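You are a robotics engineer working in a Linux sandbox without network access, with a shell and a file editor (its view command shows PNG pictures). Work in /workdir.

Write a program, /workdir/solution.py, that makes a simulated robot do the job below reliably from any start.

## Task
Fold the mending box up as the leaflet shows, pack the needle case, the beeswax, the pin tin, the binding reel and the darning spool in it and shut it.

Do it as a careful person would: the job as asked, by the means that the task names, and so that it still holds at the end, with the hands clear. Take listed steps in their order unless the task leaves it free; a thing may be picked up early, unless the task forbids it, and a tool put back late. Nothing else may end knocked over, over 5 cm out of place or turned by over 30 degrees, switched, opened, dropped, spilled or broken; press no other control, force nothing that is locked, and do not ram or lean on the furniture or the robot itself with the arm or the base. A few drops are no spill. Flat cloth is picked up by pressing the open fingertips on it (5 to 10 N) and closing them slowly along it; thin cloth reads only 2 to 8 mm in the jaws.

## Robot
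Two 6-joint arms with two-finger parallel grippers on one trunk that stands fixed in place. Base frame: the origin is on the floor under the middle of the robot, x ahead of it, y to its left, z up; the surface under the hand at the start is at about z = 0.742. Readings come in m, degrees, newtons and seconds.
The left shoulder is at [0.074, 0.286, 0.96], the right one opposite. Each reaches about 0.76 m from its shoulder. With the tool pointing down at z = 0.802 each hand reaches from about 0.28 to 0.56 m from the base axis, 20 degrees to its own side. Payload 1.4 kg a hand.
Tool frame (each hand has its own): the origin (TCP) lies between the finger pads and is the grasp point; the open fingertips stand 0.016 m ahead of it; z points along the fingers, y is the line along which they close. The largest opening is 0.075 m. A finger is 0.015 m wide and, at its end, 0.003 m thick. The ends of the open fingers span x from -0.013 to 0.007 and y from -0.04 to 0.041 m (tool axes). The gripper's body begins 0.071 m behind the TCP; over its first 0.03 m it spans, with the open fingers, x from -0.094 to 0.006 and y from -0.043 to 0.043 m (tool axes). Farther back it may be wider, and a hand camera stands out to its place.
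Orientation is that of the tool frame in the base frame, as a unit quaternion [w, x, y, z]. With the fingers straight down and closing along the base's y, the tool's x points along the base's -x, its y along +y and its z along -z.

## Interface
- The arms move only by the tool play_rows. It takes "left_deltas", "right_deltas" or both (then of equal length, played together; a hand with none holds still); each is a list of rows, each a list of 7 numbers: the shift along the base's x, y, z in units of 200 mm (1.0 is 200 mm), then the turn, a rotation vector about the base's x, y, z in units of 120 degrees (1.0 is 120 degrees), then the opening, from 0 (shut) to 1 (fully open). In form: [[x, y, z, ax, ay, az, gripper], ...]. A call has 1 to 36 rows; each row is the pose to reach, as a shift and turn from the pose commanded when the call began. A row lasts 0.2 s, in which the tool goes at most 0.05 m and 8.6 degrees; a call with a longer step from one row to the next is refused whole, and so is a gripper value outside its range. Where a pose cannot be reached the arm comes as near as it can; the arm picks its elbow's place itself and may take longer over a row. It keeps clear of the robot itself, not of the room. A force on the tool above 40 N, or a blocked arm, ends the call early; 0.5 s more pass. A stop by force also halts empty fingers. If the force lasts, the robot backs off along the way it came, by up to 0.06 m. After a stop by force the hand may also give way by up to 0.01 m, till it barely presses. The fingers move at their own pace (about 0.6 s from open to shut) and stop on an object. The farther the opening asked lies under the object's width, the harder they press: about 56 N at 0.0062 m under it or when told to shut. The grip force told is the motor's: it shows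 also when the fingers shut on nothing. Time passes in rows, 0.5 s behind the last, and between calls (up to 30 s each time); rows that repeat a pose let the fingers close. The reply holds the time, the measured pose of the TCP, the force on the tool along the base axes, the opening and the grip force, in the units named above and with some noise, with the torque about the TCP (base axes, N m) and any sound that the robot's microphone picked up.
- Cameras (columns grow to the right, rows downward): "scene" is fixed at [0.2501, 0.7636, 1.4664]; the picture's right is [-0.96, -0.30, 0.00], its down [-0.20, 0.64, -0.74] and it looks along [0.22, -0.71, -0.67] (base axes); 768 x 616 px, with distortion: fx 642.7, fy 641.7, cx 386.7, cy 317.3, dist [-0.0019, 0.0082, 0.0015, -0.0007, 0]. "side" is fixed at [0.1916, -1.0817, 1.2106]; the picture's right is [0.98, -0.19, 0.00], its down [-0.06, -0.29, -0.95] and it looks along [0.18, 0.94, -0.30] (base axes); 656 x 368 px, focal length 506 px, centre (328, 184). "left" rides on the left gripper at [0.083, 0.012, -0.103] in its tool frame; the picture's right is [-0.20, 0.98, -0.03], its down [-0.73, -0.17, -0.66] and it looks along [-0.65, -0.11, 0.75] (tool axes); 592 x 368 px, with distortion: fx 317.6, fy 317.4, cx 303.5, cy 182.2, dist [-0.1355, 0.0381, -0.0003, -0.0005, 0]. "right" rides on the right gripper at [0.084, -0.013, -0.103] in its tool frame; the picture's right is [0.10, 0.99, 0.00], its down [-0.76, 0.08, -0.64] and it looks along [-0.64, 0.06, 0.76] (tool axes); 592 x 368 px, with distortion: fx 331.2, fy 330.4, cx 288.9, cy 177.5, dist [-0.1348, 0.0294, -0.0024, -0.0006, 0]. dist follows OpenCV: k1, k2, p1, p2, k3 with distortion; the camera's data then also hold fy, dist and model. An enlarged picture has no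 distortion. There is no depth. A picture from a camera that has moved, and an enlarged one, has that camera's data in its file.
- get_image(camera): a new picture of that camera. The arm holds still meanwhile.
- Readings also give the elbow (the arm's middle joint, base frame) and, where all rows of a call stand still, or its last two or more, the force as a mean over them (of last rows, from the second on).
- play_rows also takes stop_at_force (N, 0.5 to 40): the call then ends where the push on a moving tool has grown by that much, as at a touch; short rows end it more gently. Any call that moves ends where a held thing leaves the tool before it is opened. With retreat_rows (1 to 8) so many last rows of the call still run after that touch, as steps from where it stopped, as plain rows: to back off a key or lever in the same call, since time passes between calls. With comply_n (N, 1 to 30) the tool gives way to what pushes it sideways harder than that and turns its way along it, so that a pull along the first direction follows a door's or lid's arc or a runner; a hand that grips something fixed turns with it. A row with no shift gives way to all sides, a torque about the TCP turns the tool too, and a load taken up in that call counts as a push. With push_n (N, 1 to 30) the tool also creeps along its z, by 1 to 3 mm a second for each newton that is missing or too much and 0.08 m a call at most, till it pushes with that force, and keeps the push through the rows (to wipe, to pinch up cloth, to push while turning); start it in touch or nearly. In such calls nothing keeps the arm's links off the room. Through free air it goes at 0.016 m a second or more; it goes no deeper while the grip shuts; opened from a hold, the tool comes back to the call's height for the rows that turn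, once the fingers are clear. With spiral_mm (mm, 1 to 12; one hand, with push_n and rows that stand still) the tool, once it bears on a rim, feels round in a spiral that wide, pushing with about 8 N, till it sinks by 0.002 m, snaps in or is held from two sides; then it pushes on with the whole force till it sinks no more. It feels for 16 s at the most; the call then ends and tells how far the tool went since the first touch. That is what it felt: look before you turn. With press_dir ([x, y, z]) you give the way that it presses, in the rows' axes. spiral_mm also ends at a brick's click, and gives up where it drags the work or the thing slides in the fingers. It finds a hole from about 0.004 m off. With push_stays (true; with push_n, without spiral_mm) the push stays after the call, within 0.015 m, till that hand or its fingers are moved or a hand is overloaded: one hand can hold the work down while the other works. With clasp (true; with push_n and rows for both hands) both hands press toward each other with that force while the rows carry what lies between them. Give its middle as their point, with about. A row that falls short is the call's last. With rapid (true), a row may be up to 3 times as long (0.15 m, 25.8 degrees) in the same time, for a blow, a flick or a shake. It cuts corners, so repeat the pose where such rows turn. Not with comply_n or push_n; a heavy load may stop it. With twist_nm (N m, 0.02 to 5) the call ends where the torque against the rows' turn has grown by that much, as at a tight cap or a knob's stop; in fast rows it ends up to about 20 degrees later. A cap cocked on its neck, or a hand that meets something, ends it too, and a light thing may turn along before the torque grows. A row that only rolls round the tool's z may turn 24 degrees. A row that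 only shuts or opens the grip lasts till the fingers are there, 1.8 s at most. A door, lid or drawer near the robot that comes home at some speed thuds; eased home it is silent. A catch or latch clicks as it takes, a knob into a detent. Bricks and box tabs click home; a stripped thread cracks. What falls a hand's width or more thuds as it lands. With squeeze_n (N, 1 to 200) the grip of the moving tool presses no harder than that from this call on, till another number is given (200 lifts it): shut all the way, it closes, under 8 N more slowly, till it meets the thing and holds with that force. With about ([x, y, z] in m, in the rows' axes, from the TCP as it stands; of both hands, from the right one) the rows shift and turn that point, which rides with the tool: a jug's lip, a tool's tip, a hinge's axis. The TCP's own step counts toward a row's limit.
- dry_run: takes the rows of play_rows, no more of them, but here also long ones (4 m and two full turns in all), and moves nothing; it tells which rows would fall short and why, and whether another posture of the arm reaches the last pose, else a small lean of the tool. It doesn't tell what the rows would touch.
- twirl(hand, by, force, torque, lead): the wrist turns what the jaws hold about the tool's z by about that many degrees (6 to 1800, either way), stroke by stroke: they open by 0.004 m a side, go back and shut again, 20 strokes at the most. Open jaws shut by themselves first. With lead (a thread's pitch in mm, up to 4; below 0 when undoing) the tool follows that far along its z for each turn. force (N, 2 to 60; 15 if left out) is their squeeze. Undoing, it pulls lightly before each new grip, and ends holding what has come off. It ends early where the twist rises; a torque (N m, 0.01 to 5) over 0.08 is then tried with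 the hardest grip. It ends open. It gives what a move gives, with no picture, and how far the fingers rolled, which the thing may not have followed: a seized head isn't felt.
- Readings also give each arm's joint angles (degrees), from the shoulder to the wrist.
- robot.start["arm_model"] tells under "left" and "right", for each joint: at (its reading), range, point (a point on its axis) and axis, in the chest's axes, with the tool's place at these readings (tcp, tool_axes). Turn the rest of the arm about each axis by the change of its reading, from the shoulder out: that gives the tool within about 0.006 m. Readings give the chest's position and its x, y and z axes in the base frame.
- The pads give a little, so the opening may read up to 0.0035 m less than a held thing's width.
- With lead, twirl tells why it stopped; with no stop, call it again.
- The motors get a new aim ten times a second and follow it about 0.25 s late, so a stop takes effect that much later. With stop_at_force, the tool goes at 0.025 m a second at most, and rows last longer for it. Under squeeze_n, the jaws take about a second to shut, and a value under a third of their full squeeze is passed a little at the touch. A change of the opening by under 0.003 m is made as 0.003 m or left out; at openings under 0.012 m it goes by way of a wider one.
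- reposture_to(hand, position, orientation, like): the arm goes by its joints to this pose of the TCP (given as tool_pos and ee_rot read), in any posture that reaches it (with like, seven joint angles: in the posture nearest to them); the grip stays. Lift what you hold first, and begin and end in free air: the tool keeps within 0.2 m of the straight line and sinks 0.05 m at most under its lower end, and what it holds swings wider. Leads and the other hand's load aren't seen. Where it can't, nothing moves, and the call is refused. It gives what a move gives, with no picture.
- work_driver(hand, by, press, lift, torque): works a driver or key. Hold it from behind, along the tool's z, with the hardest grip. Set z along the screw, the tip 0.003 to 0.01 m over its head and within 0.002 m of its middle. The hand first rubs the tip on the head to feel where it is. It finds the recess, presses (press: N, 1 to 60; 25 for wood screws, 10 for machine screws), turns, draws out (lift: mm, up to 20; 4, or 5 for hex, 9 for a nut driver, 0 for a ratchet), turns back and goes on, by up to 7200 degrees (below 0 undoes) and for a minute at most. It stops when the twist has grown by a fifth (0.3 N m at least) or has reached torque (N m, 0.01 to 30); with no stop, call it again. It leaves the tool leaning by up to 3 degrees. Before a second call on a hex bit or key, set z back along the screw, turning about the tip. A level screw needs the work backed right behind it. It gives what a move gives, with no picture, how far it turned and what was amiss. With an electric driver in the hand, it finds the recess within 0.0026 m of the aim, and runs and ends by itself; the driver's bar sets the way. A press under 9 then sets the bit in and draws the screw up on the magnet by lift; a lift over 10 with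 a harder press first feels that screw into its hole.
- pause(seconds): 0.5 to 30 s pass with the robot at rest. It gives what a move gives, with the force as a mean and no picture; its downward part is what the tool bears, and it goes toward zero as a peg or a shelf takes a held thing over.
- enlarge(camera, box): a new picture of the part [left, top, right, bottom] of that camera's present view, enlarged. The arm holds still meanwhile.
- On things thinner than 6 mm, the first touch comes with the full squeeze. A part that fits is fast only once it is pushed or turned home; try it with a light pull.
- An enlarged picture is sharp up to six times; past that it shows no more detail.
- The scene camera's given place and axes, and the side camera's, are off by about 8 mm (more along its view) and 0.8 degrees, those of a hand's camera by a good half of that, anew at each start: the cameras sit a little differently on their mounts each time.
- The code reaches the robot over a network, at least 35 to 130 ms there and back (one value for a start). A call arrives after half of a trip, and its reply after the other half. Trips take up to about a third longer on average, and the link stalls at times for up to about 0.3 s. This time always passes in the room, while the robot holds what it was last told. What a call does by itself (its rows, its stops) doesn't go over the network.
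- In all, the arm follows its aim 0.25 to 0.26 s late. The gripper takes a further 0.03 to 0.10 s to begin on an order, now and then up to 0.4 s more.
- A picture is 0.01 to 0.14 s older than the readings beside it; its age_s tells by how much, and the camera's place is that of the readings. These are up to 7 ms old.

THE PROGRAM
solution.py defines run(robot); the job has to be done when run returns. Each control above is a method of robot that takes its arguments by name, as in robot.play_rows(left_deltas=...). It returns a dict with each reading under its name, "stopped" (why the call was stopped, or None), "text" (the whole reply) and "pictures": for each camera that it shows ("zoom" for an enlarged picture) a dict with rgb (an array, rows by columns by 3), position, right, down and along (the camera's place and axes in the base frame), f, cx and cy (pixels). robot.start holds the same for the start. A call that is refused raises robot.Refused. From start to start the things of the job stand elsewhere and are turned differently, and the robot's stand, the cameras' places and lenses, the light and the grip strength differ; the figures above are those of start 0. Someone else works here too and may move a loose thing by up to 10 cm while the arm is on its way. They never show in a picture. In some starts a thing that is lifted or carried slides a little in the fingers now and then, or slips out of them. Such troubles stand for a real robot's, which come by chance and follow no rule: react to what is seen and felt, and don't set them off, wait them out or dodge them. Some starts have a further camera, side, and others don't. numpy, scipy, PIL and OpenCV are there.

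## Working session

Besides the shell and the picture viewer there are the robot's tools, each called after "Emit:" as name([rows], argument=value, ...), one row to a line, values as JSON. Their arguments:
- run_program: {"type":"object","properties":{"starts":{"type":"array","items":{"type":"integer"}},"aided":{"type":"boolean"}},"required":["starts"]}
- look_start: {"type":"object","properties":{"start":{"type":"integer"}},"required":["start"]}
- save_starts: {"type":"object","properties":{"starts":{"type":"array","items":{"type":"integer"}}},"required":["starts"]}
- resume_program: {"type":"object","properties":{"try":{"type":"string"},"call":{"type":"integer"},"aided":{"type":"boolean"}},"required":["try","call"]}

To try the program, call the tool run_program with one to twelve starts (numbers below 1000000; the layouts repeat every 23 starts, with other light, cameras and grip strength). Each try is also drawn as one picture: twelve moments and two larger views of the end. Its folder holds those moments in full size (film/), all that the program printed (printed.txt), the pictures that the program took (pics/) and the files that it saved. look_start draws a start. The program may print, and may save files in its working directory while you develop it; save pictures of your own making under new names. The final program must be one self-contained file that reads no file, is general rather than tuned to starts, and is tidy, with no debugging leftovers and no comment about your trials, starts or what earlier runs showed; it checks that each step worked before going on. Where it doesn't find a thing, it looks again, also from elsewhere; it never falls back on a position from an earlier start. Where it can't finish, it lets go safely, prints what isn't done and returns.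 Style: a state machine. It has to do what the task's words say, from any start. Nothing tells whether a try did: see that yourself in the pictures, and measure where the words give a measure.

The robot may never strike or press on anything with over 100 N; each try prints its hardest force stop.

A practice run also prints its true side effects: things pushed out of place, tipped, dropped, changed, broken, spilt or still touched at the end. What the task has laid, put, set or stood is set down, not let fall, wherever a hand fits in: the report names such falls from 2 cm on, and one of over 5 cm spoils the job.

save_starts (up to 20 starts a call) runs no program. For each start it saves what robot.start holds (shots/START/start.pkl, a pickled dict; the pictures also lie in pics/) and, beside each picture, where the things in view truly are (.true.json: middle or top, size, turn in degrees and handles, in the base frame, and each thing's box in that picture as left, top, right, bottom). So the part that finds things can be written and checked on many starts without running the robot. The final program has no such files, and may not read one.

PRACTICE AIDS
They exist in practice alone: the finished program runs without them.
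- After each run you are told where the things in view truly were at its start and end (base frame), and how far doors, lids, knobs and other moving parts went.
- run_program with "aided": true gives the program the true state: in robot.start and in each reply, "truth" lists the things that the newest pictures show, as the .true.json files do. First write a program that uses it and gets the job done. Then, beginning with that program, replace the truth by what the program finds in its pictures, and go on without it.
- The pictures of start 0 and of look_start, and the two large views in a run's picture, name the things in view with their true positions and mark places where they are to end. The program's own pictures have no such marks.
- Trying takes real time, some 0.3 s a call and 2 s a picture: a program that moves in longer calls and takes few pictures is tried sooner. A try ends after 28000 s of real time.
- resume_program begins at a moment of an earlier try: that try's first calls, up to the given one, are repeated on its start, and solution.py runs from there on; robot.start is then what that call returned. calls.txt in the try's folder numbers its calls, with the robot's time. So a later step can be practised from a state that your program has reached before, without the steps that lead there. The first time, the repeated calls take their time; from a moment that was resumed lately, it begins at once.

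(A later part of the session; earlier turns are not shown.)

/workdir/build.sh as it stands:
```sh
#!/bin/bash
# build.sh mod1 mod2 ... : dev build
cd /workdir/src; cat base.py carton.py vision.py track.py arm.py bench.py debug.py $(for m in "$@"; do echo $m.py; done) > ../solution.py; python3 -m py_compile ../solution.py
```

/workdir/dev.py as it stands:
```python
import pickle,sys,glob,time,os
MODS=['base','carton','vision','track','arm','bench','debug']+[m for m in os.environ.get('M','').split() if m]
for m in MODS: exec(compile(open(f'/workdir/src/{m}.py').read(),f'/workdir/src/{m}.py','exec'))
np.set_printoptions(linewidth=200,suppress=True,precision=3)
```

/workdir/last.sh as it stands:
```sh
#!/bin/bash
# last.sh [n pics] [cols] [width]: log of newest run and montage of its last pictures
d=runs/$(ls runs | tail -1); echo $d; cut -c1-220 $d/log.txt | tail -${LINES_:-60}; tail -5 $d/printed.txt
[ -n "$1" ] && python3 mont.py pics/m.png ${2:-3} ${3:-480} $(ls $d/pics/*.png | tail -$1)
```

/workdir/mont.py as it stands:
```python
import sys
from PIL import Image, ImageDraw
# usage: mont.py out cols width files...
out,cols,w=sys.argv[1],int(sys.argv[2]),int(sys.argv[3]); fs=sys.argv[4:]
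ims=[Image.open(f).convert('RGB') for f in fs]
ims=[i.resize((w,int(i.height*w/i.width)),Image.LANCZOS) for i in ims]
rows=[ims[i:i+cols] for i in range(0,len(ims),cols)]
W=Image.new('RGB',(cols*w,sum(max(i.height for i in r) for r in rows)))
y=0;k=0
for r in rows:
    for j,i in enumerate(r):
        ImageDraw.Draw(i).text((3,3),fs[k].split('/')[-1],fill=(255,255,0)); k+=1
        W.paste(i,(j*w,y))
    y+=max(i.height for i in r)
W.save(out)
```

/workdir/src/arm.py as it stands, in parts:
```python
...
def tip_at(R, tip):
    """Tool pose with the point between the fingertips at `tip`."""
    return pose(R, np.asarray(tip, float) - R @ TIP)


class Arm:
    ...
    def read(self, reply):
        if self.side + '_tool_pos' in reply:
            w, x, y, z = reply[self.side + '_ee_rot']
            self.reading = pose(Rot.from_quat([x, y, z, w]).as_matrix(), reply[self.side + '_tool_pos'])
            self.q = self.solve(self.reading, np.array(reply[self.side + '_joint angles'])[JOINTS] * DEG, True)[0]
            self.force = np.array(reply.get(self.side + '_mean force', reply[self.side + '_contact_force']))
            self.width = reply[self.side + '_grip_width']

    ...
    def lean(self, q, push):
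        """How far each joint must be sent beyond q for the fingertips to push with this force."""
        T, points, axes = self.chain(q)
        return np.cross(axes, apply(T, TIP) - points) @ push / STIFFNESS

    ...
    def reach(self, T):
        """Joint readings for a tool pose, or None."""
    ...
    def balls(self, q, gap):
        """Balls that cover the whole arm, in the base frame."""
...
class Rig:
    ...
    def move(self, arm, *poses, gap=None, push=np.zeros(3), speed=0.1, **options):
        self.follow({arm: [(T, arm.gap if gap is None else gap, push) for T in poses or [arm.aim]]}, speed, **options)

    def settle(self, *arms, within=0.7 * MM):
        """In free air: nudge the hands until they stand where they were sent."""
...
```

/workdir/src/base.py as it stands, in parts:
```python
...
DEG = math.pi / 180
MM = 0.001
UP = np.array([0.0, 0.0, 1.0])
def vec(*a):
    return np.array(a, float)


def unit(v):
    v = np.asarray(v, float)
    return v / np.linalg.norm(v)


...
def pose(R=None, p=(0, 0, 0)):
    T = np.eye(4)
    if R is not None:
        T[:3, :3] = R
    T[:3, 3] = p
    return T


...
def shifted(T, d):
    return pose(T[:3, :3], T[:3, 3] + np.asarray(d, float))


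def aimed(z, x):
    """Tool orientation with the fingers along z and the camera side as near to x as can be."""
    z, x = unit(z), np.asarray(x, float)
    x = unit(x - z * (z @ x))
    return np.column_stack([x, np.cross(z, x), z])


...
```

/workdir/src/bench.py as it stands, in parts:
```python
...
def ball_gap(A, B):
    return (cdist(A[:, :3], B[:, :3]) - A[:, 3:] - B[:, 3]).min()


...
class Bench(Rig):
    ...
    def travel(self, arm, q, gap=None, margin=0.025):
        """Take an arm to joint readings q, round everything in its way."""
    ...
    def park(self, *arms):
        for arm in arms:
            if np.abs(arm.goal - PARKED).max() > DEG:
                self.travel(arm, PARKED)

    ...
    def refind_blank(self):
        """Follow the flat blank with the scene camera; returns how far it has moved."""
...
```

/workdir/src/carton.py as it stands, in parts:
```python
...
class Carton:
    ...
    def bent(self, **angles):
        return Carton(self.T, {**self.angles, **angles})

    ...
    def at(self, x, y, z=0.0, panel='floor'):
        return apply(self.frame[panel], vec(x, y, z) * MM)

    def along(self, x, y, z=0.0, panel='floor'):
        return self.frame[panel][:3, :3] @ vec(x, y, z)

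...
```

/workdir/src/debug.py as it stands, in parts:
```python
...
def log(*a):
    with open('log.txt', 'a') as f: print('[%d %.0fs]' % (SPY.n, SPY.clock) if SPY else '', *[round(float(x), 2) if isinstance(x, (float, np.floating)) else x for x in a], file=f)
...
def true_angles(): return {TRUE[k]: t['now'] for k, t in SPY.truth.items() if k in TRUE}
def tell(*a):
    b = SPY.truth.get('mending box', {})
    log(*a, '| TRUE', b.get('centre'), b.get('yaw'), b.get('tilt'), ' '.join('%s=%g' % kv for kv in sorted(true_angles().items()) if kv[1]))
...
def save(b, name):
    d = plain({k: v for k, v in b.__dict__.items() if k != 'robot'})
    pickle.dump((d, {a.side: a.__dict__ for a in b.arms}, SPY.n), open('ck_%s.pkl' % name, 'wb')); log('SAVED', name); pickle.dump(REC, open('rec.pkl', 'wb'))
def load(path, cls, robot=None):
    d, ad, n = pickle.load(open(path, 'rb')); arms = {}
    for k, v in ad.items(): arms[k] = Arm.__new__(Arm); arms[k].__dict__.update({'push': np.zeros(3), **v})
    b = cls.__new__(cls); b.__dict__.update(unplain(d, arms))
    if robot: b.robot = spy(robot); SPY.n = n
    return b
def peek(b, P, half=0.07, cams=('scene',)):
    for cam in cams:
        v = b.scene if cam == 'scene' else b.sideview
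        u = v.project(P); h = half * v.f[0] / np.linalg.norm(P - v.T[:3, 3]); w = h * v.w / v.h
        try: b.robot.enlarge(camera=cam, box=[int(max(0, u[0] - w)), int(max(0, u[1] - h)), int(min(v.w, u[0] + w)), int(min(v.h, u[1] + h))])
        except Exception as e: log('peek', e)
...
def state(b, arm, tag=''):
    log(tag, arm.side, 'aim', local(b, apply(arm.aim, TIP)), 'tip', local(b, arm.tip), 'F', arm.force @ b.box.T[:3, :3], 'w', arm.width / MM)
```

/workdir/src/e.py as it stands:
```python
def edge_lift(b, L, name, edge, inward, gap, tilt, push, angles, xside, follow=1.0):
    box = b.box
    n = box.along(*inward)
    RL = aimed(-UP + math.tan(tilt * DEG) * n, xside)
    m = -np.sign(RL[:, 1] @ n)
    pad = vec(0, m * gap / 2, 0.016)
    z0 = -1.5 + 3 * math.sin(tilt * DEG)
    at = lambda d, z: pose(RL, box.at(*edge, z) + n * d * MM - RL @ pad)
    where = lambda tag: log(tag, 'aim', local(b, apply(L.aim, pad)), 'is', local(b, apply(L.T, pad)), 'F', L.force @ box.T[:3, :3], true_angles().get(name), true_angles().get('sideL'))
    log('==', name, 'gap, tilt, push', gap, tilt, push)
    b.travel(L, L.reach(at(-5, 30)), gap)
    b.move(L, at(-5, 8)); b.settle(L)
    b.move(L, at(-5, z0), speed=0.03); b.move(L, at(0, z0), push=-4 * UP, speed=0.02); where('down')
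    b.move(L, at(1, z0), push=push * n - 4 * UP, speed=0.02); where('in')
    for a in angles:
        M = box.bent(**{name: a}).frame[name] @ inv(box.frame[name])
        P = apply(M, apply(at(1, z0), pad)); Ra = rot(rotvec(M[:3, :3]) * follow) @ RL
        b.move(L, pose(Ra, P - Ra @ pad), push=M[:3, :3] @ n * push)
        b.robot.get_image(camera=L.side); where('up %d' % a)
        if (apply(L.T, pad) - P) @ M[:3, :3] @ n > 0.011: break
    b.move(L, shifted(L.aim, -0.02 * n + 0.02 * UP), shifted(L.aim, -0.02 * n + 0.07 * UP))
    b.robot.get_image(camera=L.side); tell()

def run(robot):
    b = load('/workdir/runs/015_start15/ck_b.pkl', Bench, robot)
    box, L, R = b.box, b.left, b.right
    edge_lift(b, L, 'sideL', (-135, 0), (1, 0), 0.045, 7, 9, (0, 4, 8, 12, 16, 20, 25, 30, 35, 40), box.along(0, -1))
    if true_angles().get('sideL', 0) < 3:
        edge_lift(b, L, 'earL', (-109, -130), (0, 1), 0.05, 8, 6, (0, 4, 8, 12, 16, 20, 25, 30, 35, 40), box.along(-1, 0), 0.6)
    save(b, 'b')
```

View /workdir/pics/m.png

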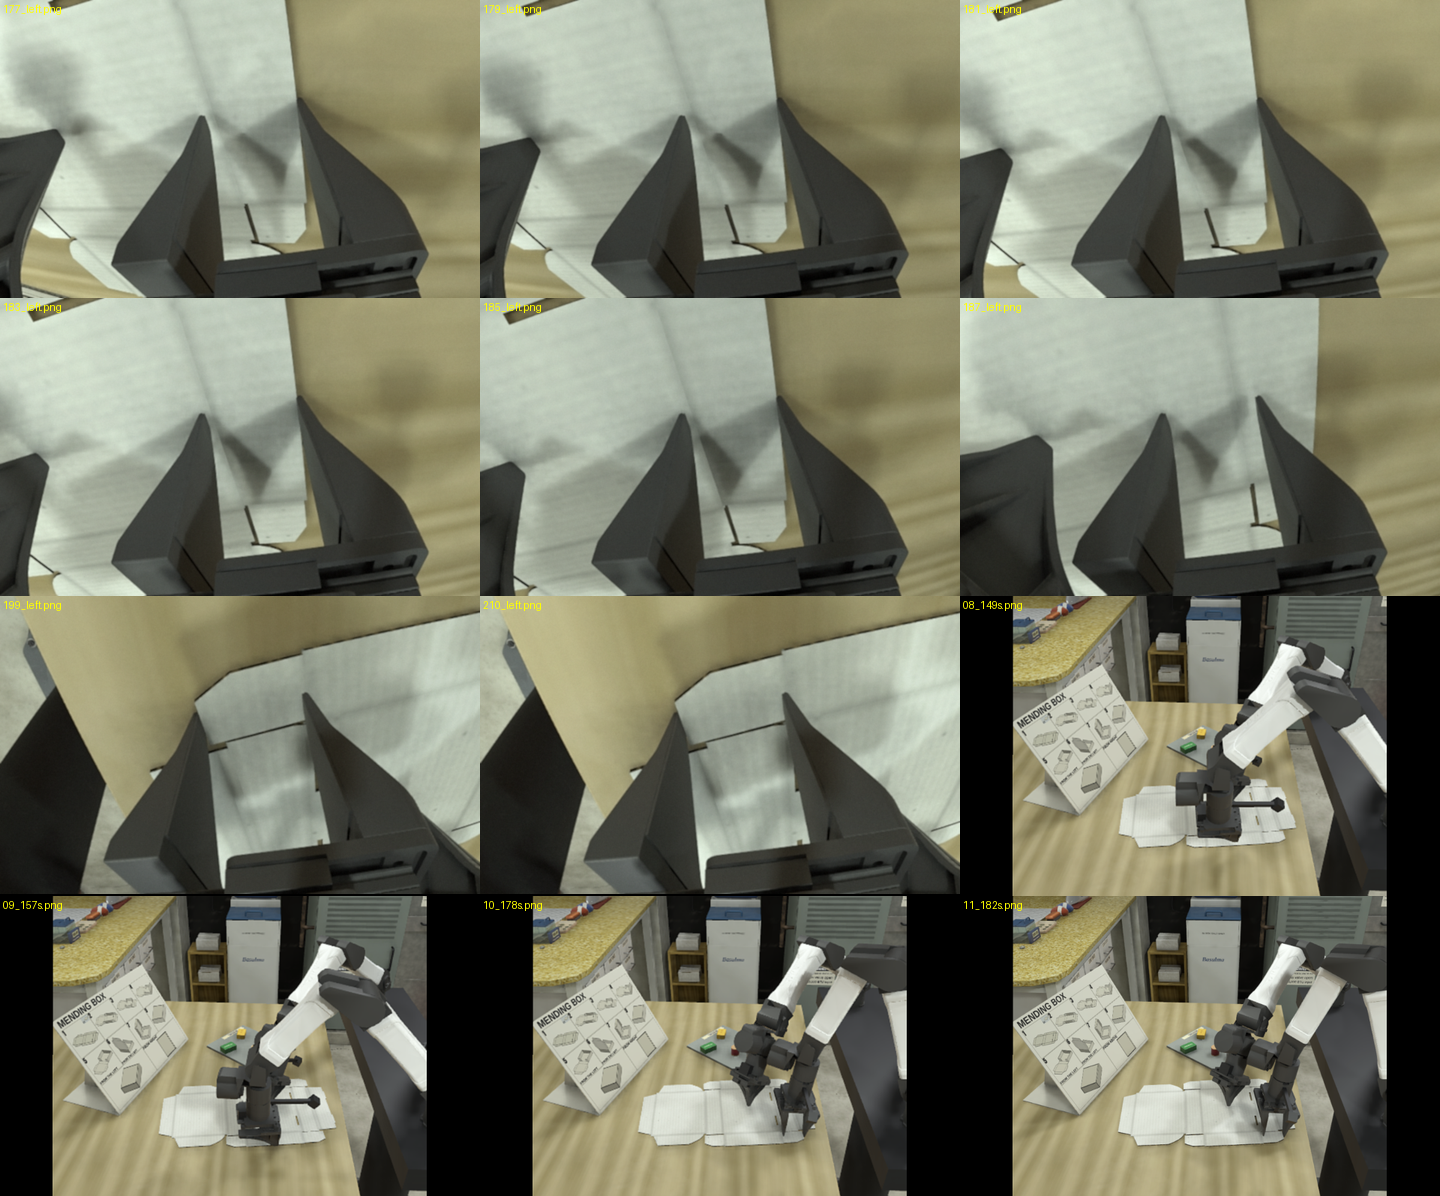

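```bash
cd /workdir
python3 -c "
from dev import *
b=load('runs/015_start15/ck_b.pkl',Bench); L,R=b.arms; box=b.box
n=box.along(0,1); RL=aimed(-UP+math.tan(8*DEG)*n,box.along(-1,0)); m=-np.sign(RL[:,1]@n); pad=vec(0,m*.025,.016)
T=pose(RL,box.at(-109,-129,-1)-RL@pad); q=L.reach(T); print(q/DEG)
qr=R.goal+R.lean(R.goal,R.push)
for ql in (q,q+L.lean(q,6*n)):
  for r in (R.q,qr):
    A=L.balls(ql,.05);B=R.balls(r,0); D=cdist(A[:,:3],B[:,:3])-A[:,3:]-B[:,3]; i,j=np.unravel_index(D.argmin(),D.shape); print(D.min(),i-len(A),j-len(B))
    el,er=L.errors,R.errors; L.errors=R.errors=el*0; print('  ideal',ball_gap(L.balls(ql,.05),R.balls(r,0))); L.errors,R.errors=el,er
"
```

```text
[ 28.051  21.426 139.002  12.606  96.32  -52.708]
0.017195179796321652 -2 -2
  ideal 0.013509644013730254
0.03144017659278846 -2 -5
  ideal 0.026848075729697427
-0.004286650215494214 -40 -30
  ideal -0.008968577963521391
0.006618422298177468 -40 -2
  ideal 0.0031645551778550773
```

```bash
cd /workdir && python3 - <<'EOF'
s=open('src/e.py').read()
s=s[:s.index('def run(')]+'''
def pin(b, R, x, y, f=15):
    P = b.box.at(x, y, 6)
    out = unit((P - R.point[0]) * (1, 1, 0))
    RR = aimed(-UP + 0.6 * out, -out)
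    if R.push.any(): b.move(R); b.move(R, shifted(R.aim, 0.03 * UP))
    b.travel(R, R.reach(tip_at(RR, P + UP * 0.03)), 0.0)
    b.move(R, tip_at(RR, P), speed=0.05); b.move(R, push=-f * UP); state(b, R)

def run(robot):
    b = load('/workdir/runs/015_start15/ck_b.pkl', Bench, robot)
    box, L, R = b.box, b.left, b.right
    pin(b, R, 60, 0)
    log(b.refind_blank() / MM)
    for tilt, push, fol in ((8, 5, 0.7), (8, 8, 1.0)):
        edge_lift(b, L, 'earL', (-109, -130), (0, 1), 0.05, tilt, push, (0, 4, 8, 12, 16, 20, 25, 30, 35, 40, 45), box.along(-1, 0), fol)
        if true_angles().get('earL', 0) > 5: break
    save(b, 'b')
'''
open('src/e.py','w').write(s)
EOF
./build.sh e
```

```text
(no output)
```

Emit:
resume_program(try="015_start15", call=141, aided=true)

```text
start 15: the program ran to its end; ended at 188 s after 42 calls; force stops 0; side effects: pb box is still touched; picture: runs/017_start15/film.png
truly, at the start (base frame, m): mending box middle [0.429, 0.131, 0.738], turned -84.0 degrees; needle case middle [0.561, -0.161, 0.755], turned -140.0 degrees; mending box inside top [0.431, 0.131, 0.74], turned -84.0 degrees; beeswax middle [0.521, -0.253, 0.755], turned -96.0 degrees; pin tin middle [0.437, -0.237, 0.756], turned -166.0 degrees; binding reel middle [0.414, -0.116, 0.756], turned 93.0 degrees; darning spool middle [0.47, -0.139, 0.76], turned 156.0 degrees; notions board middle [0.486, -0.185, 0.741], turned 50.0 degrees; mending box inner wall middle [0.282, 0.115, 0.738], turned to 0.0 degrees (shut 90.0, open 0.0); mending box wall top middle [0.307, 0.117, 0.738], turned to -0.0 degrees (shut 90.0, open 0.0); mending box front wall middle [0.331, 0.12, 0.738], turned to -0.0 degrees (shut 90.0, open 0.0); mending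 box right front ear middle [0.342, 0.008, 0.738], turned to -0.0 degrees (shut 90.0, open 0.0); mending box left front ear middle [0.317, 0.232, 0.738], turned to -0.0 degrees (shut 90.0, open 0.0); mending box right side middle [0.442, 0.019, 0.738], turned to 0.0 degrees (shut 90.0, open 0.0); mending box left side middle [0.416, 0.244, 0.738], turned to 0.0 degrees (shut 90.0, open 0.0); mending box back wall middle [0.527, 0.142, 0.738], turned to -0.0 degrees (shut 90.0, open 0.0)
truly, at the end (base frame, m): mending box middle [0.443, 0.124, 0.738], turned -92.0 degrees; needle case middle [0.561, -0.161, 0.755], turned -140.0 degrees; mending box inside top [0.444, 0.124, 0.74], turned -92.0 degrees; beeswax middle [0.521, -0.253, 0.755], turned -96.0 degrees; pin tin middle [0.437, -0.237, 0.756], turned -166.0 degrees; binding reel middle [0.414, -0.116, 0.756], turned 93.0 degrees; darning spool middle [0.47, -0.139, 0.76], turned 156.0 degrees; mending box right side middle [0.44, 0.011, 0.739], turned to 0.0 degrees (shut 90.0, open 0.0); mending box left front ear middle [0.345, 0.24, 0.741], turned to 4.8 degrees (shut 90.0, open 0.0); mending box right front ear middle [0.339, 0.014, 0.739], turned to 0.0 degrees (shut 90.0, open 0.0); mending box right back ear middle [0.537, 0.009, 0.739], turned to 0.0 degrees (shut 90.0, open 0.0); mending box front wall middle [0.344, 0.127, 0.739], turned to 0.0 degrees (shut 90.0, open 0.0); mending box back wall middle [0.541, 0.122, 0.738], turned to 0.0 degrees (shut 90.0, open 0.0); mending box inner wall middle [0.295, 0.128, 0.739], turned to -0.0 degrees (shut 90.0, open 0.0); mending box wall top middle [0.319, 0.128, 0.739], turned to -0.0 degrees (shut 90.0, open 0.0); mending box left side middle [0.446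, 0.237, 0.739], turned to 0.0 degrees (shut 90.0, open 0.0)
truly, parts that move: mending box inner wall turns from 90 (shut) to 0 (open) degrees: 0 at the start, 0 to 0 on the way, -0 at the end; mending box wall top turns from 90 (shut) to 0 (open) degrees: -0 at the start, -0 to -0 on the way, -0 at the end; mending box front wall turns from 90 (shut) to 0 (open) degrees: -0 at the start, -0 to -0 on the way, 0 at the end; mending box right front ear turns from 90 (shut) to 0 (open) degrees: -0 at the start, -0 to -0 on the way, 0 at the end; mending box left front ear turns from 90 (shut) to 0 (open) degrees: -0 at the start, -0 to 19.6 on the way, 4.8 at the end; mending box right side turns from 90 (shut) to 0 (open) degrees: 0 at the start, 0 to 0 on the way, 0 at the end; mending box left side turns from 90 (shut) to 0 (open) degrees: 0 at the start, 0 to 0 on the way, 0 at the end; mending box back wall turns from 90 (shut) to 0 (open) degrees: -0 at the start, -0 to -0 on the way, 0 at the end
```

```bash
cd /workdir && ./last.sh
```

```text
runs/017_start15
[146 157s]  right aim [60. -0.  6.] tip [64.4  -1.3   1.27] F [-0.99  0.11 14.3 ] w 0.0
[147 157s] 2.17
[147 157s] == earL gap, tilt, push 0.05 8 5
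[155 167s] down aim [-109.   -130.     -1.08] is [-108.87 -134.22   -1.75] F [-0.55 -4.06  4.8 ] 0.0 0.0
[156 168s] in aim [-109.   -129.     -1.08] is [-108.71 -126.96   -1.32] F [-2.42 -7.28  3.3 ] 0.0 0.0
[158 169s] up 0 aim [-109.   -129.     -1.08] is [-111.26 -120.17    0.72] F [-1.28 -3.38 -0.7 ] 1.5 0.0
[160 170s] up 4 aim [-109.   -128.94    2.81] is [-111.3  -118.58    5.17] F [-1.98 -5.11  0.3 ] 6.1 0.0
[162 171s] up 8 aim [-108.99 -128.6     6.69] is [-111.44 -117.84    8.11] F [-2.69 -5.23  0.2 ] 9.7 0.0
[164 172s] up 12 aim [-109.   -128.     10.54] is [-111.39 -116.84   11.34] F [-0.99 -5.32  0.9 ] 13.1 0.0
[166 173s] up 16 aim [-108.99 -127.13   14.34] is [-111.17 -115.75   14.28] F [-2.37 -5.07 -0.7 ] 16.2 0.0
[168 174s] up 20 aim [-109.   -126.     18.07] is [-110.98 -114.35   17.17] F [-1.42 -4.67  0.5 ] 19.6 0.0
[170 176s] | TRUE [0.434, 0.128, 0.738] -87.0 0 earL=3.3
[170 176s] == earL gap, tilt, push 0.05 8 8
[178 184s] down aim [-109.   -130.     -1.08] is [-108.68 -134.71   -1.57] F [ 0.34 -1.45  1.7 ] 3.3 0.0
[179 185s] in aim [-109.   -129.     -1.08] is [-106.53 -108.54    1.45] F [-2.56 -4.95  0.3 ] 4.6 0.0
[181 186s] up 0 aim [-109.   -129.     -1.08] is [-108.3  -100.23    4.69] F [-1.66 -4.04 -0.8 ] 7.9 0.0
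[183 188s] | TRUE [0.443, 0.124, 0.738] -92.0 0 earL=4.8
[183 188s] SAVED b
```

```bash
cd /workdir && python3 - <<'EOF'
s=open('src/e.py').read()
s=s.replace("> 0.011: break","> 0.02: break")
s=s[:s.index('def run(')]+'''
def run(robot):
    b = load('/workdir/runs/015_start15/ck_b.pkl', Bench, robot)
    box, L, R = b.box, b.left, b.right
    pin(b, R, 55, 0, 20)
    for tilt, push, fol in ((8, 3, 0.7), (8, 4, 0.7)):
        log(b.refind_blank() / MM)
        edge_lift(b, L, 'earL', (-109, -130), (0, 1), 0.05, tilt, push, (0, 8, 16, 24, 30, 35, 40, 45, 50), box.along(-1, 0), fol)
        if true_angles().get('earL', 0) > 8: break
    for i in range(3):
        b.robot.pause(seconds=3); b.robot.get_image(camera='left'); tell()
    save(b, 'b')
'''
open('src/e.py','w').write(s)
EOF
./build.sh e
```

```text
(no output)
```

Emit:
resume_program(try="015_start15", call=141, aided=true)

```text
start 15: the program ran to its end; ended at 188 s after 39 calls; force stops 0; side effects: pb box is still touched; picture: runs/018_start15/film.png
truly, at the start (base frame, m): mending box middle [0.429, 0.131, 0.738], turned -84.0 degrees; needle case middle [0.561, -0.161, 0.755], turned -140.0 degrees; mending box inside top [0.431, 0.131, 0.74], turned -84.0 degrees; beeswax middle [0.521, -0.253, 0.755], turned -96.0 degrees; pin tin middle [0.437, -0.237, 0.756], turned -166.0 degrees; binding reel middle [0.414, -0.116, 0.756], turned 93.0 degrees; darning spool middle [0.47, -0.139, 0.76], turned 156.0 degrees; notions board middle [0.486, -0.185, 0.741], turned 50.0 degrees; mending box inner wall middle [0.282, 0.115, 0.738], turned to 0.0 degrees (shut 90.0, open 0.0); mending box wall top middle [0.307, 0.117, 0.738], turned to -0.0 degrees (shut 90.0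, open 0.0); mending box front wall middle [0.331, 0.12, 0.738], turned to -0.0 degrees (shut 90.0, open 0.0); mending box right front ear middle [0.342, 0.008, 0.738], turned to -0.0 degrees (shut 90.0, open 0.0); mending box left front ear middle [0.317, 0.232, 0.738], turned to -0.0 degrees (shut 90.0, open 0.0); mending box right side middle [0.442, 0.019, 0.738], turned to 0.0 degrees (shut 90.0, open 0.0); mending box left side middle [0.416, 0.244, 0.738], turned to 0.0 degrees (shut 90.0, open 0.0); mending box back wall middle [0.527, 0.142, 0.738], turned to -0.0 degrees (shut 90.0, open 0.0)
truly, at the end (base frame, m): mending box middle [0.43, 0.129, 0.738], turned -84.0 degrees; needle case middle [0.561, -0.161, 0.755], turned -140.0 degrees; mending box inside top [0.432, 0.13, 0.74], turned -84.0 degrees; beeswax middle [0.521, -0.253, 0.755], turned -96.0 degrees; pin tin middle [0.437, -0.237, 0.756], turned -166.0 degrees; binding reel middle [0.414, -0.116, 0.756], turned 93.0 degrees; darning spool middle [0.47, -0.139, 0.76], turned 156.0 degrees; mending box right side middle [0.441, 0.017, 0.739], turned to 0.0 degrees (shut 90.0, open 0.0); mending box left front ear middle [0.32, 0.232, 0.748], turned to 19.4 degrees (shut 90.0, open 0.0); mending box right front ear middle [0.342, 0.007, 0.739], turned to 0.0 degrees (shut 90.0, open 0.0); mending box right back ear middle [0.539, 0.027, 0.739], turned to 0.0 degrees (shut 90.0, open 0.0); mending box front wall middle [0.332, 0.119, 0.739], turned to 0.0 degrees (shut 90.0, open 0.0); mending box back wall middle [0.528, 0.139, 0.738], turned to 0.0 degrees (shut 90.0, open 0.0); mending box wall top middle [0.307, 0.117, 0.739], turned to -0.0 degrees (shut 90.0, open 0.0); mending box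 left side middle [0.418, 0.242, 0.739], turned to 0.0 degrees (shut 90.0, open 0.0); mending box inner wall middle [0.283, 0.114, 0.739], turned to -0.0 degrees (shut 90.0, open 0.0)
truly, parts that move: mending box inner wall turns from 90 (shut) to 0 (open) degrees: 0 at the start, 0 to 0 on the way, -0 at the end; mending box wall top turns from 90 (shut) to 0 (open) degrees: -0 at the start, -0 to -0 on the way, -0 at the end; mending box front wall turns from 90 (shut) to 0 (open) degrees: -0 at the start, -0 to -0 on the way, 0 at the end; mending box right front ear turns from 90 (shut) to 0 (open) degrees: -0 at the start, -0 to -0 on the way, 0 at the end; mending box left front ear turns from 90 (shut) to 0 (open) degrees: -0 at the start, -0 to 47.5 on the way, 19.4 at the end; mending box right side turns from 90 (shut) to 0 (open) degrees: 0 at the start, 0 to 0 on the way, 0 at the end; mending box left side turns from 90 (shut) to 0 (open) degrees: 0 at the start, 0 to 0 on the way, 0 at the end; mending box back wall turns from 90 (shut) to 0 (open) degrees: -0 at the start, -0 to -0 on the way, 0 at the end
```

```bash
cd /workdir && ./last.sh
```

```text
runs/018_start15
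[146 157s]  right aim [55. -0.  6.] tip [61.4  -2.77 -1.68] F [-1.1   0.93 18.3 ] w 0.0
[147 157s] 2.13
[147 157s] == earL gap, tilt, push 0.05 8 3
[153 166s] down aim [-109.   -130.     -1.08] is [-110.25 -135.44   -2.14] F [ 0.42 -1.66  5.3 ] 0.0 0.0
[154 167s] in aim [-109.   -129.     -1.08] is [-110.27 -133.08   -1.44] F [-2.21 -7.2   8.1 ] 0.0 0.0
[156 168s] up 0 aim [-109.   -129.     -1.08] is [-109.79 -127.46   -0.88] F [-0.2  -2.69 -0.3 ] 0.1 0.0
[158 169s] up 8 aim [-108.99 -128.6     6.69] is [-109.55 -126.78    6.81] F [-1.83 -6.54  1.3 ] 8.0 0.0
[160 170s] up 16 aim [-108.99 -127.13   14.34] is [-109.59 -124.93   13.57] F [-1.08 -4.31  0.2 ] 15.5 0.0
[162 171s] up 24 aim [-109.   -124.61   21.71] is [-109.25 -121.94   20.95] F [-0.35 -4.09  0.6 ] 23.5 0.0
[164 172s] up 30 aim [-109.   -122.06   26.96] is [-109.31 -119.82   24.43] F [-1.7  -5.35  0.9 ] 27.8 0.0
[166 173s] up 35 aim [-109.   -119.53   31.12] is [-109.39 -117.35   29.  ] F [ 0.33 -3.36  1.5 ] 32.9 0.0
[168 174s] up 40 aim [-109.   -116.64   35.04] is [-109.15 -114.6    33.45] F [-1.54 -6.67  1.9 ] 38.5 -0.0
[170 174s] up 45 aim [-109.   -113.42   38.69] is [-109.49 -112.36   36.43] F [-1.85 -4.02  2.1 ] 42.2 -0.0
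[172 175s] up 50 aim [-109.   -109.89   42.05] is [-109.27 -108.83   40.26] F [-0.31 -3.69  1.3 ] 47.5 -0.0
[174 177s] | TRUE [0.43, 0.129, 0.738] -84.0 0 earL=19.4
[176 181s] | TRUE [0.43, 0.129, 0.738] -84.0 0 earL=19.4
[178 184s] | TRUE [0.43, 0.129, 0.738] -84.0 0 earL=19.4
[180 188s] | TRUE [0.43, 0.129, 0.738] -84.0 0 earL=19.4
[180 188s] SAVED b
```

```bash
cd /workdir
python3 - <<'EOF'
s=open('src/e.py').read()
open('src/x.py','w').write(s[:s.index('def run(')])
s='''
def run(robot):
    b = load('/workdir/runs/018_start15/ck_b.pkl', Bench, robot)
    box, L, R = b.box, b.left, b.right
    def Rt(t): return aimed(-UP + math.tan(t * DEG) * box.along(1, 0), box.along(0, -1))
    def look(tag):
        b.robot.get_image(camera='left'); state(b, L, tag); tell()
    b.travel(L, L.reach(tip_at(Rt(50), box.at(-145, -112, 30))), 0)
    b.move(L, tip_at(Rt(50), box.at(-145, -112, 5))); b.settle(L)
    b.move(L, tip_at(Rt(50), box.at(-145, -112, 1.5)), tip_at(Rt(50), box.at(-126, -112, 1.5)), speed=0.03); look('under')
    for y in (-95, -80, -60, -10):
        b.move(L, tip_at(Rt(50), box.at(-126, y, 1.5)), speed=0.03); look('slide')
    save(b, 'a')
    def at(a):
        return tip_at(Rt(np.interp(a, (10, 90, 150), (50, 25, 15))), box.bent(sideL=a).at(-124, -10, -4.5, 'sideL'))
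    now = 15
    for top in (45, 70, 90, 110, 130, 150):
        b.move(L, *[at(a) for a in np.linspace(now, top, 8)], speed=0.03); look('bend %d' % top)
        now = max(15, top - 65)
        b.move(L, *[at(a) for a in np.linspace(top, now, 8)], speed=0.03); look('back')
    save(b, 'b')
'''
open('src/e.py','w').write(s)
EOF
./build.sh x e
```

```text
(no output)
```

Emit:
resume_program(try="018_start15", call=180, aided=true)

```text
start 15: the program ran to its end; ended at 233 s after 40 calls; force stops 0; side effects: pb box is still touched; picture: runs/019_start15/film.png
truly, at the start (base frame, m): mending box middle [0.429, 0.131, 0.738], turned -84.0 degrees; needle case middle [0.561, -0.161, 0.755], turned -140.0 degrees; mending box inside top [0.431, 0.131, 0.74], turned -84.0 degrees; beeswax middle [0.521, -0.253, 0.755], turned -96.0 degrees; pin tin middle [0.437, -0.237, 0.756], turned -166.0 degrees; binding reel middle [0.414, -0.116, 0.756], turned 93.0 degrees; darning spool middle [0.47, -0.139, 0.76], turned 156.0 degrees; notions board middle [0.486, -0.185, 0.741], turned 50.0 degrees; mending box inner wall middle [0.282, 0.115, 0.738], turned to 0.0 degrees (shut 90.0, open 0.0); mending box wall top middle [0.307, 0.117, 0.738], turned to -0.0 degrees (shut 90.0, open 0.0); mending box front wall middle [0.331, 0.12, 0.738], turned to -0.0 degrees (shut 90.0, open 0.0); mending box right front ear middle [0.342, 0.008, 0.738], turned to -0.0 degrees (shut 90.0, open 0.0); mending box left front ear middle [0.317, 0.232, 0.738], turned to -0.0 degrees (shut 90.0, open 0.0); mending box right side middle [0.442, 0.019, 0.738], turned to 0.0 degrees (shut 90.0, open 0.0); mending box left side middle [0.416, 0.244, 0.738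], turned to 0.0 degrees (shut 90.0, open 0.0); mending box back wall middle [0.527, 0.142, 0.738], turned to -0.0 degrees (shut 90.0, open 0.0)
truly, at the end (base frame, m): mending box middle [0.451, 0.116, 0.738], turned -97.0 degrees; needle case middle [0.561, -0.161, 0.755], turned -140.0 degrees; mending box inside top [0.453, 0.116, 0.74], turned -97.0 degrees; beeswax middle [0.521, -0.253, 0.755], turned -96.0 degrees; pin tin middle [0.437, -0.237, 0.756], turned -166.0 degrees; binding reel middle [0.414, -0.116, 0.756], turned 93.0 degrees; darning spool middle [0.47, -0.139, 0.76], turned 156.0 degrees; mending box left front ear middle [0.368, 0.241, 0.748], turned to 20.2 degrees (shut 90.0, open 0.0); mending box right side middle [0.437, 0.004, 0.739], turned to 1.4 degrees (shut 90.0, open 0.0); mending box left side middle [0.465, 0.229, 0.739], turned to 0.9 degrees (shut 90.0, open 0.0); mending box right front ear middle [0.337, 0.017, 0.739], turned to 0.0 degrees (shut 90.0, open 0.0); mending box front wall middle [0.354, 0.129, 0.739], turned to 0.1 degrees (shut 90.0, open 0.0); mending box right back ear middle [0.533, -0.008, 0.739], turned to 0.0 degrees (shut 90.0, open 0.0); mending box back wall middle [0.548, 0.104, 0.738], turned to 0.0 degrees (shut 90.0, open 0.0); mending box wall top middle [0.329, 0.132, 0.739], turned to -0.0 degrees (shut 90.0, open 0.0); mending box inner wall middle [0.305, 0.135, 0.739], turned to -0.0 degrees (shut 90.0, open 0.0)
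truly, parts that move: mending box inner wall turns from 90 (shut) to 0 (open) degrees: 0 at the start, 0 to 0 on the way, -0 at the end; mending box wall top turns from 90 (shut) to 0 (open) degrees: -0 at the start, -0 to -0 on the way, -0 at the end; mending box front wall turns from 90 (shut) to 0 (open) degrees: -0 at the start, -0 to 0.1 on the way, 0.1 at the end; mending box right front ear turns from 90 (shut) to 0 (open) degrees: -0 at the start, -0 to -0 on the way, 0 at the end; mending box left front ear turns from 90 (shut) to 0 (open) degrees: -0 at the start, -0 to 47.5 on the way, 20.2 at the end; mending box right side turns from 90 (shut) to 0 (open) degrees: 0 at the start, 0 to 1.4 on the way, 1.4 at the end; mending box left side turns from 90 (shut) to 0 (open) degrees: 0 at the start, 0 to 13.3 on the way, 0.9 at the end; mending box back wall turns from 90 (shut) to 0 (open) degrees: -0 at the start, -0 to 0.4 on the way, 0 at the end
```

```bash
cd /workdir && ./last.sh; d=runs/$(ls runs | tail -1); python3 mont.py pics/m.png 4 380 $(ls $d/pics/*.png | sed -n '1,4p;6p;10p;14p;17p')
```

```text
runs/019_start15
[188 198s] under left aim [-126.  -112.     1.5] tip [-127.99 -113.29    3.24] F [-2.68 -0.61 -0.4 ] w 0.0
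[188 198s] | TRUE [0.43, 0.129, 0.738] -84.0 0 earL=19.1 sideL=0.9
[190 200s] slide left aim [-126.   -95.     1.5] tip [-129.41 -101.08    2.79] F [-1.48 -3.36  1.8 ] w 0.0
[190 200s] | TRUE [0.43, 0.129, 0.738] -84.0 0 earL=21.5 sideL=0.9
[192 201s] slide left aim [-126.   -80.     1.5] tip [-129.93  -92.64    1.89] F [-2.66 -2.22  0.4 ] w 0.0
[192 201s] | TRUE [0.43, 0.129, 0.738] -84.0 0 earL=23.2 sideL=0.8
[194 202s] slide left aim [-126.   -60.     1.5] tip [-130.37  -80.27    0.42] F [-3.94 -4.69  1.2 ] w 0.0
[194 202s] | TRUE [0.432, 0.128, 0.738] -85.0 0 earL=26.2 sideL=2.9
[196 205s] slide left aim [-126.   -10.     1.5] tip [-130.56  -41.85    1.09] F [-2.88 -6.02  2.2 ] w 0.0
[196 205s] | TRUE [0.445, 0.12, 0.738] -93.0 0 earL=20.9 sideL=4.3
[196 205s] SAVED a
[198 207s] bend 45 left aim [-117.66  -10.     19.8 ] tip [-129.75  -29.25    6.85] F [-2.61 -0.82 -3.9 ] w 0.0
[198 207s] | TRUE [0.45, 0.117, 0.739] -97.0 0 earL=23.5 sideL=10.3 sideR=0.1
[200 208s] back left aim [-124.06  -10.      4.06] tip [-130.52  -27.52    0.7 ] F [ 0.17 -7.56  0.6 ] w 0.0
[200 208s] | TRUE [0.451, 0.117, 0.738] -97.0 0 earL=23 sideL=3.3 sideR=0.2
[202 210s] bend 70 left aim [-106.84   -9.99   29.  ] tip [-128.71  -27.24   14.19] F [-4.68 -0.49 -4.4 ] w 0.0
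[202 210s] | TRUE [0.451, 0.117, 0.741] -97.0 1 back=0.4 earL=27.8 front=0.1 sideL=13.3 sideR=1.3
[204 212s] back left aim [-124.06  -10.      4.06] tip [-124.74  -10.09    5.55] F [ 0.51 -1.77  1.2 ] w 0.0
[204 212s] | TRUE [0.451, 0.116, 0.738] -97.0 0 earL=20.2 front=0.1 sideL=0.9 sideR=1.4
[206 215s] bend 90 left aim [-96.    -9.99  32.5 ] tip [-96.52 -10.81  35.21] F [-0.91 -0.   -2.7 ] w 0.0
[206 215s] | TRUE [0.451, 0.116, 0.738] -97.0 0 earL=20.2 front=0.1 sideL=0.9 sideR=1.4
[208 217s] back left aim [-122.86   -9.99    9.66] tip [-122.28  -10.44   12.61] F [ 0.48 -1.16 -0.5 ] w 0.0
[208 217s] | TRUE [0.451, 0.116, 0.738] -97.0 0 earL=20.2 front=0.1 sideL=0.9 sideR=1.4
[210 220s] bend 110 left aim [-84.61 -10.    32.08] tip [-85.33  -9.35  34.65] F [-0.04  1.41 -0.9 ] w 0.0
[210 220s] | TRUE [0.451, 0.116, 0.738] -97.0 0 earL=20.2 front=0.1 sideL=0.9 sideR=1.4
[212 222s] back left aim [-117.66   -9.99   19.8 ] tip [-118.81   -9.48   22.94] F [0.36 1.47 0.6 ] w 0.0
[212 222s] | TRUE [0.451, 0.116, 0.738] -97.0 0 earL=20.2 front=0.1 sideL=0.9 sideR=1.4
[214 225s] bend 130 left aim [-74.06 -10.    27.79] tip [-74.42 -10.01  31.28] F [-0.34 -2.18  0.9 ] w 0.0
[214 225s] | TRUE [0.451, 0.116, 0.738] -97.0 0 earL=20.2 front=0.1 sideL=0.9 sideR=1.4
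[216 228s] back left aim [-109.31  -10.     27.55] tip [-109.16  -10.84   30.15] F [ 0.86 -4.02  1.3 ] w 0.0
[216 228s] | TRUE [0.451, 0.116, 0.738] -97.0 0 earL=20.2 front=0.1 sideL=0.9 sideR=1.4
[218 230s] bend 150 left aim [-65.6  -10.    20.15] tip [-65.11 -10.72  22.17] F [-0.55 -0.44 -0.3 ] w 0.0
[218 230s] | TRUE [0.451, 0.116, 0.738] -97.0 0 earL=20.2 front=0.1 sideL=0.9 sideR=1.4
[220 233s] back left aim [-98.81  -9.99  31.98] tip [-98.35 -10.88  34.55] F [0.31 0.97 0.5 ] w 0.0
[220 233s] | TRUE [0.451, 0.116, 0.738] -97.0 0 earL=20.2 front=0.1 sideL=0.9 sideR=1.4
[220 233s] SAVED b
```

View /workdir/pics/m.png

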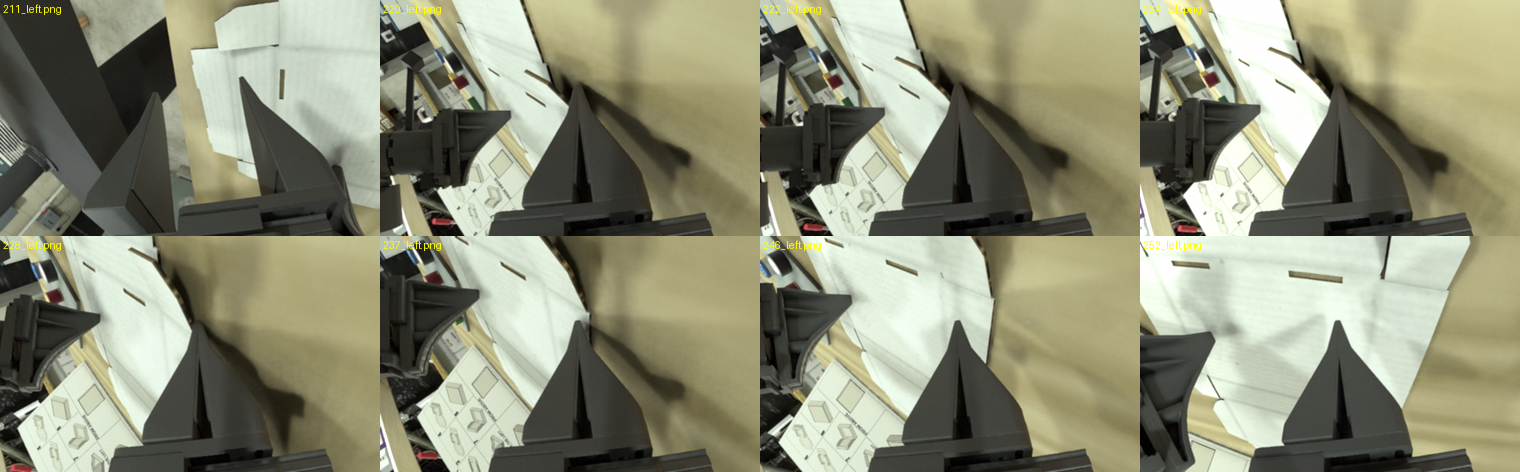

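```bash
cd /workdir
cat > src/e.py <<'EOF'

def run(robot):
    b = load('/workdir/runs/018_start15/ck_b.pkl', Bench, robot)
    box, L, R = b.box, b.left, b.right
    def look(tag):
        b.robot.get_image(camera='left'); state(b, L, tag); tell()
    def at(a, depth=20, ear=5):
        c = box.bent(sideL=a, earL=ear)
        return tip_at(aimed(c.along(1, 0, 0, 'earL'), c.along(0, -1, 0, 'earL')), c.at(-133 + depth, -106, 0, 'earL'))
    R0 = at(38)[:3, :3]
    m = -np.sign(R0[2, 1]); pad = vec(0, m * 0.01, 0.016)
    low = lambda x, z: pose(R0, box.at(x, -106, z) - R0 @ pad)
    b.travel(L, L.reach(low(-142, 30)), 0.02)
    b.move(L, low(-142, 3)); b.settle(L)
    b.move(L, low(-118, 2.5), speed=0.03); look('under')
    b.move(R); b.move(R, shifted(R.aim, 0.03 * UP)); b.park(R)
    b.move(L, at(38), gap=0, speed=0.02); look('grip'); peek(b, box.at(0, 0, 0), 0.2, ('side',))
    save(b, 'a')
    now = 38
    for top in (70, 90, 110, 130, 145):
        b.move(L, *[at(a) for a in np.linspace(now, top, 6)], speed=0.03); look('bend %d' % top); peek(b, box.at(0, 0, 0), 0.2, ('side',))
        now = top - 35
        b.move(L, *[at(a) for a in np.linspace(top, now, 6)], speed=0.03); look('back')
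        b.move(L, gap=0.03); look('free'); b.move(L, gap=0)
    b.move(L, gap=0.03)
    save(b, 'b')
EOF
./build.sh x e
```

```text
(no output)
```

Emit:
resume_program(try="018_start15", call=180, aided=true)

```text
start 15: the program ran to its end; ended at 245 s after 54 calls; force stops 0; side effects: pb box left front ear is still touched; picture: runs/020_start15/film.png
truly, at the start (base frame, m): mending box middle [0.429, 0.131, 0.738], turned -84.0 degrees; needle case middle [0.561, -0.161, 0.755], turned -140.0 degrees; mending box inside top [0.431, 0.131, 0.74], turned -84.0 degrees; beeswax middle [0.521, -0.253, 0.755], turned -96.0 degrees; pin tin middle [0.437, -0.237, 0.756], turned -166.0 degrees; binding reel middle [0.414, -0.116, 0.756], turned 93.0 degrees; darning spool middle [0.47, -0.139, 0.76], turned 156.0 degrees; notions board middle [0.486, -0.185, 0.741], turned 50.0 degrees; mending box inner wall middle [0.282, 0.115, 0.738], turned to 0.0 degrees (shut 90.0, open 0.0); mending box wall top middle [0.307, 0.117, 0.738], turned to -0.0 degrees (shut 90.0, open 0.0); mending box front wall middle [0.331, 0.12, 0.738], turned to -0.0 degrees (shut 90.0, open 0.0); mending box right front ear middle [0.342, 0.008, 0.738], turned to -0.0 degrees (shut 90.0, open 0.0); mending box left front ear middle [0.317, 0.232, 0.738], turned to -0.0 degrees (shut 90.0, open 0.0); mending box right side middle [0.442, 0.019, 0.738], turned to 0.0 degrees (shut 90.0, open 0.0); mending box left side middle [0.416, 0.244, 0.738], turned to 0.0 degrees (shut 90.0, open 0.0); mending box back wall middle [0.527, 0.142, 0.738], turned to -0.0 degrees (shut 90.0, open 0.0)
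truly, at the end (base frame, m): mending box middle [0.449, 0.133, 0.739], turned -84.0 degrees; needle case middle [0.561, -0.161, 0.755], turned -140.0 degrees; mending box inside top [0.451, 0.133, 0.74], turned -84.0 degrees; beeswax middle [0.521, -0.253, 0.755], turned -96.0 degrees; pin tin middle [0.437, -0.237, 0.756], turned -166.0 degrees; binding reel middle [0.414, -0.116, 0.756], turned 93.0 degrees; darning spool middle [0.47, -0.139, 0.76], turned 156.0 degrees; mending box left front ear middle [0.339, 0.213, 0.76], turned to 8.9 degrees (shut 90.0, open 0.0); mending box wall top middle [0.326, 0.119, 0.739], turned to 0.9 degrees (shut 90.0, open 0.0); mending box inner wall middle [0.302, 0.117, 0.74], turned to 0.9 degrees (shut 90.0, open 0.0); mending box front wall middle [0.351, 0.122, 0.739], turned to 0.6 degrees (shut 90.0, open 0.0); mending box left side middle [0.438, 0.229, 0.76], turned to 77.0 degrees (shut 90.0, open 0.0); mending box right front ear middle [0.362, 0.009, 0.739], turned to 1.2 degrees (shut 90.0, open 0.0); mending box left back ear middle [0.535, 0.24, 0.759], turned to -1.2 degrees (shut 90.0, open 0.0); mending box right side middle [0.461, 0.02, 0.739], turned to 1.1 degrees (shut 90.0, open 0.0); mending box back wall middle [0.547, 0.144, 0.739], turned to -0.1 degrees (shut 90.0, open 0.0)
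truly, parts that move: mending box inner wall turns from 90 (shut) to 0 (open) degrees: 0 at the start, 0 to 3 on the way, 0.9 at the end; mending box wall top turns from 90 (shut) to 0 (open) degrees: -0 at the start, -0 to 1.4 on the way, 0.9 at the end; mending box front wall turns from 90 (shut) to 0 (open) degrees: -0 at the start, -5.8 to 1.2 on the way, 0.6 at the end; mending box right front ear turns from 90 (shut) to 0 (open) degrees: -0 at the start, -0 to 1.3 on the way, 1.2 at the end; mending box left front ear turns from 90 (shut) to 0 (open) degrees: -0 at the start, -0.1 to 21.4 on the way, 8.9 at the end; mending box right side turns from 90 (shut) to 0 (open) degrees: 0 at the start, 0 to 1.3 on the way, 1.1 at the end; mending box left side turns from 90 (shut) to 0 (open) degrees: 0 at the start, 0 to 136.9 on the way, 77 at the end; mending box back wall turns from 90 (shut) to 0 (open) degrees: -0 at the start, -2.1 to 1.3 on the way, -0.1 at the end
```

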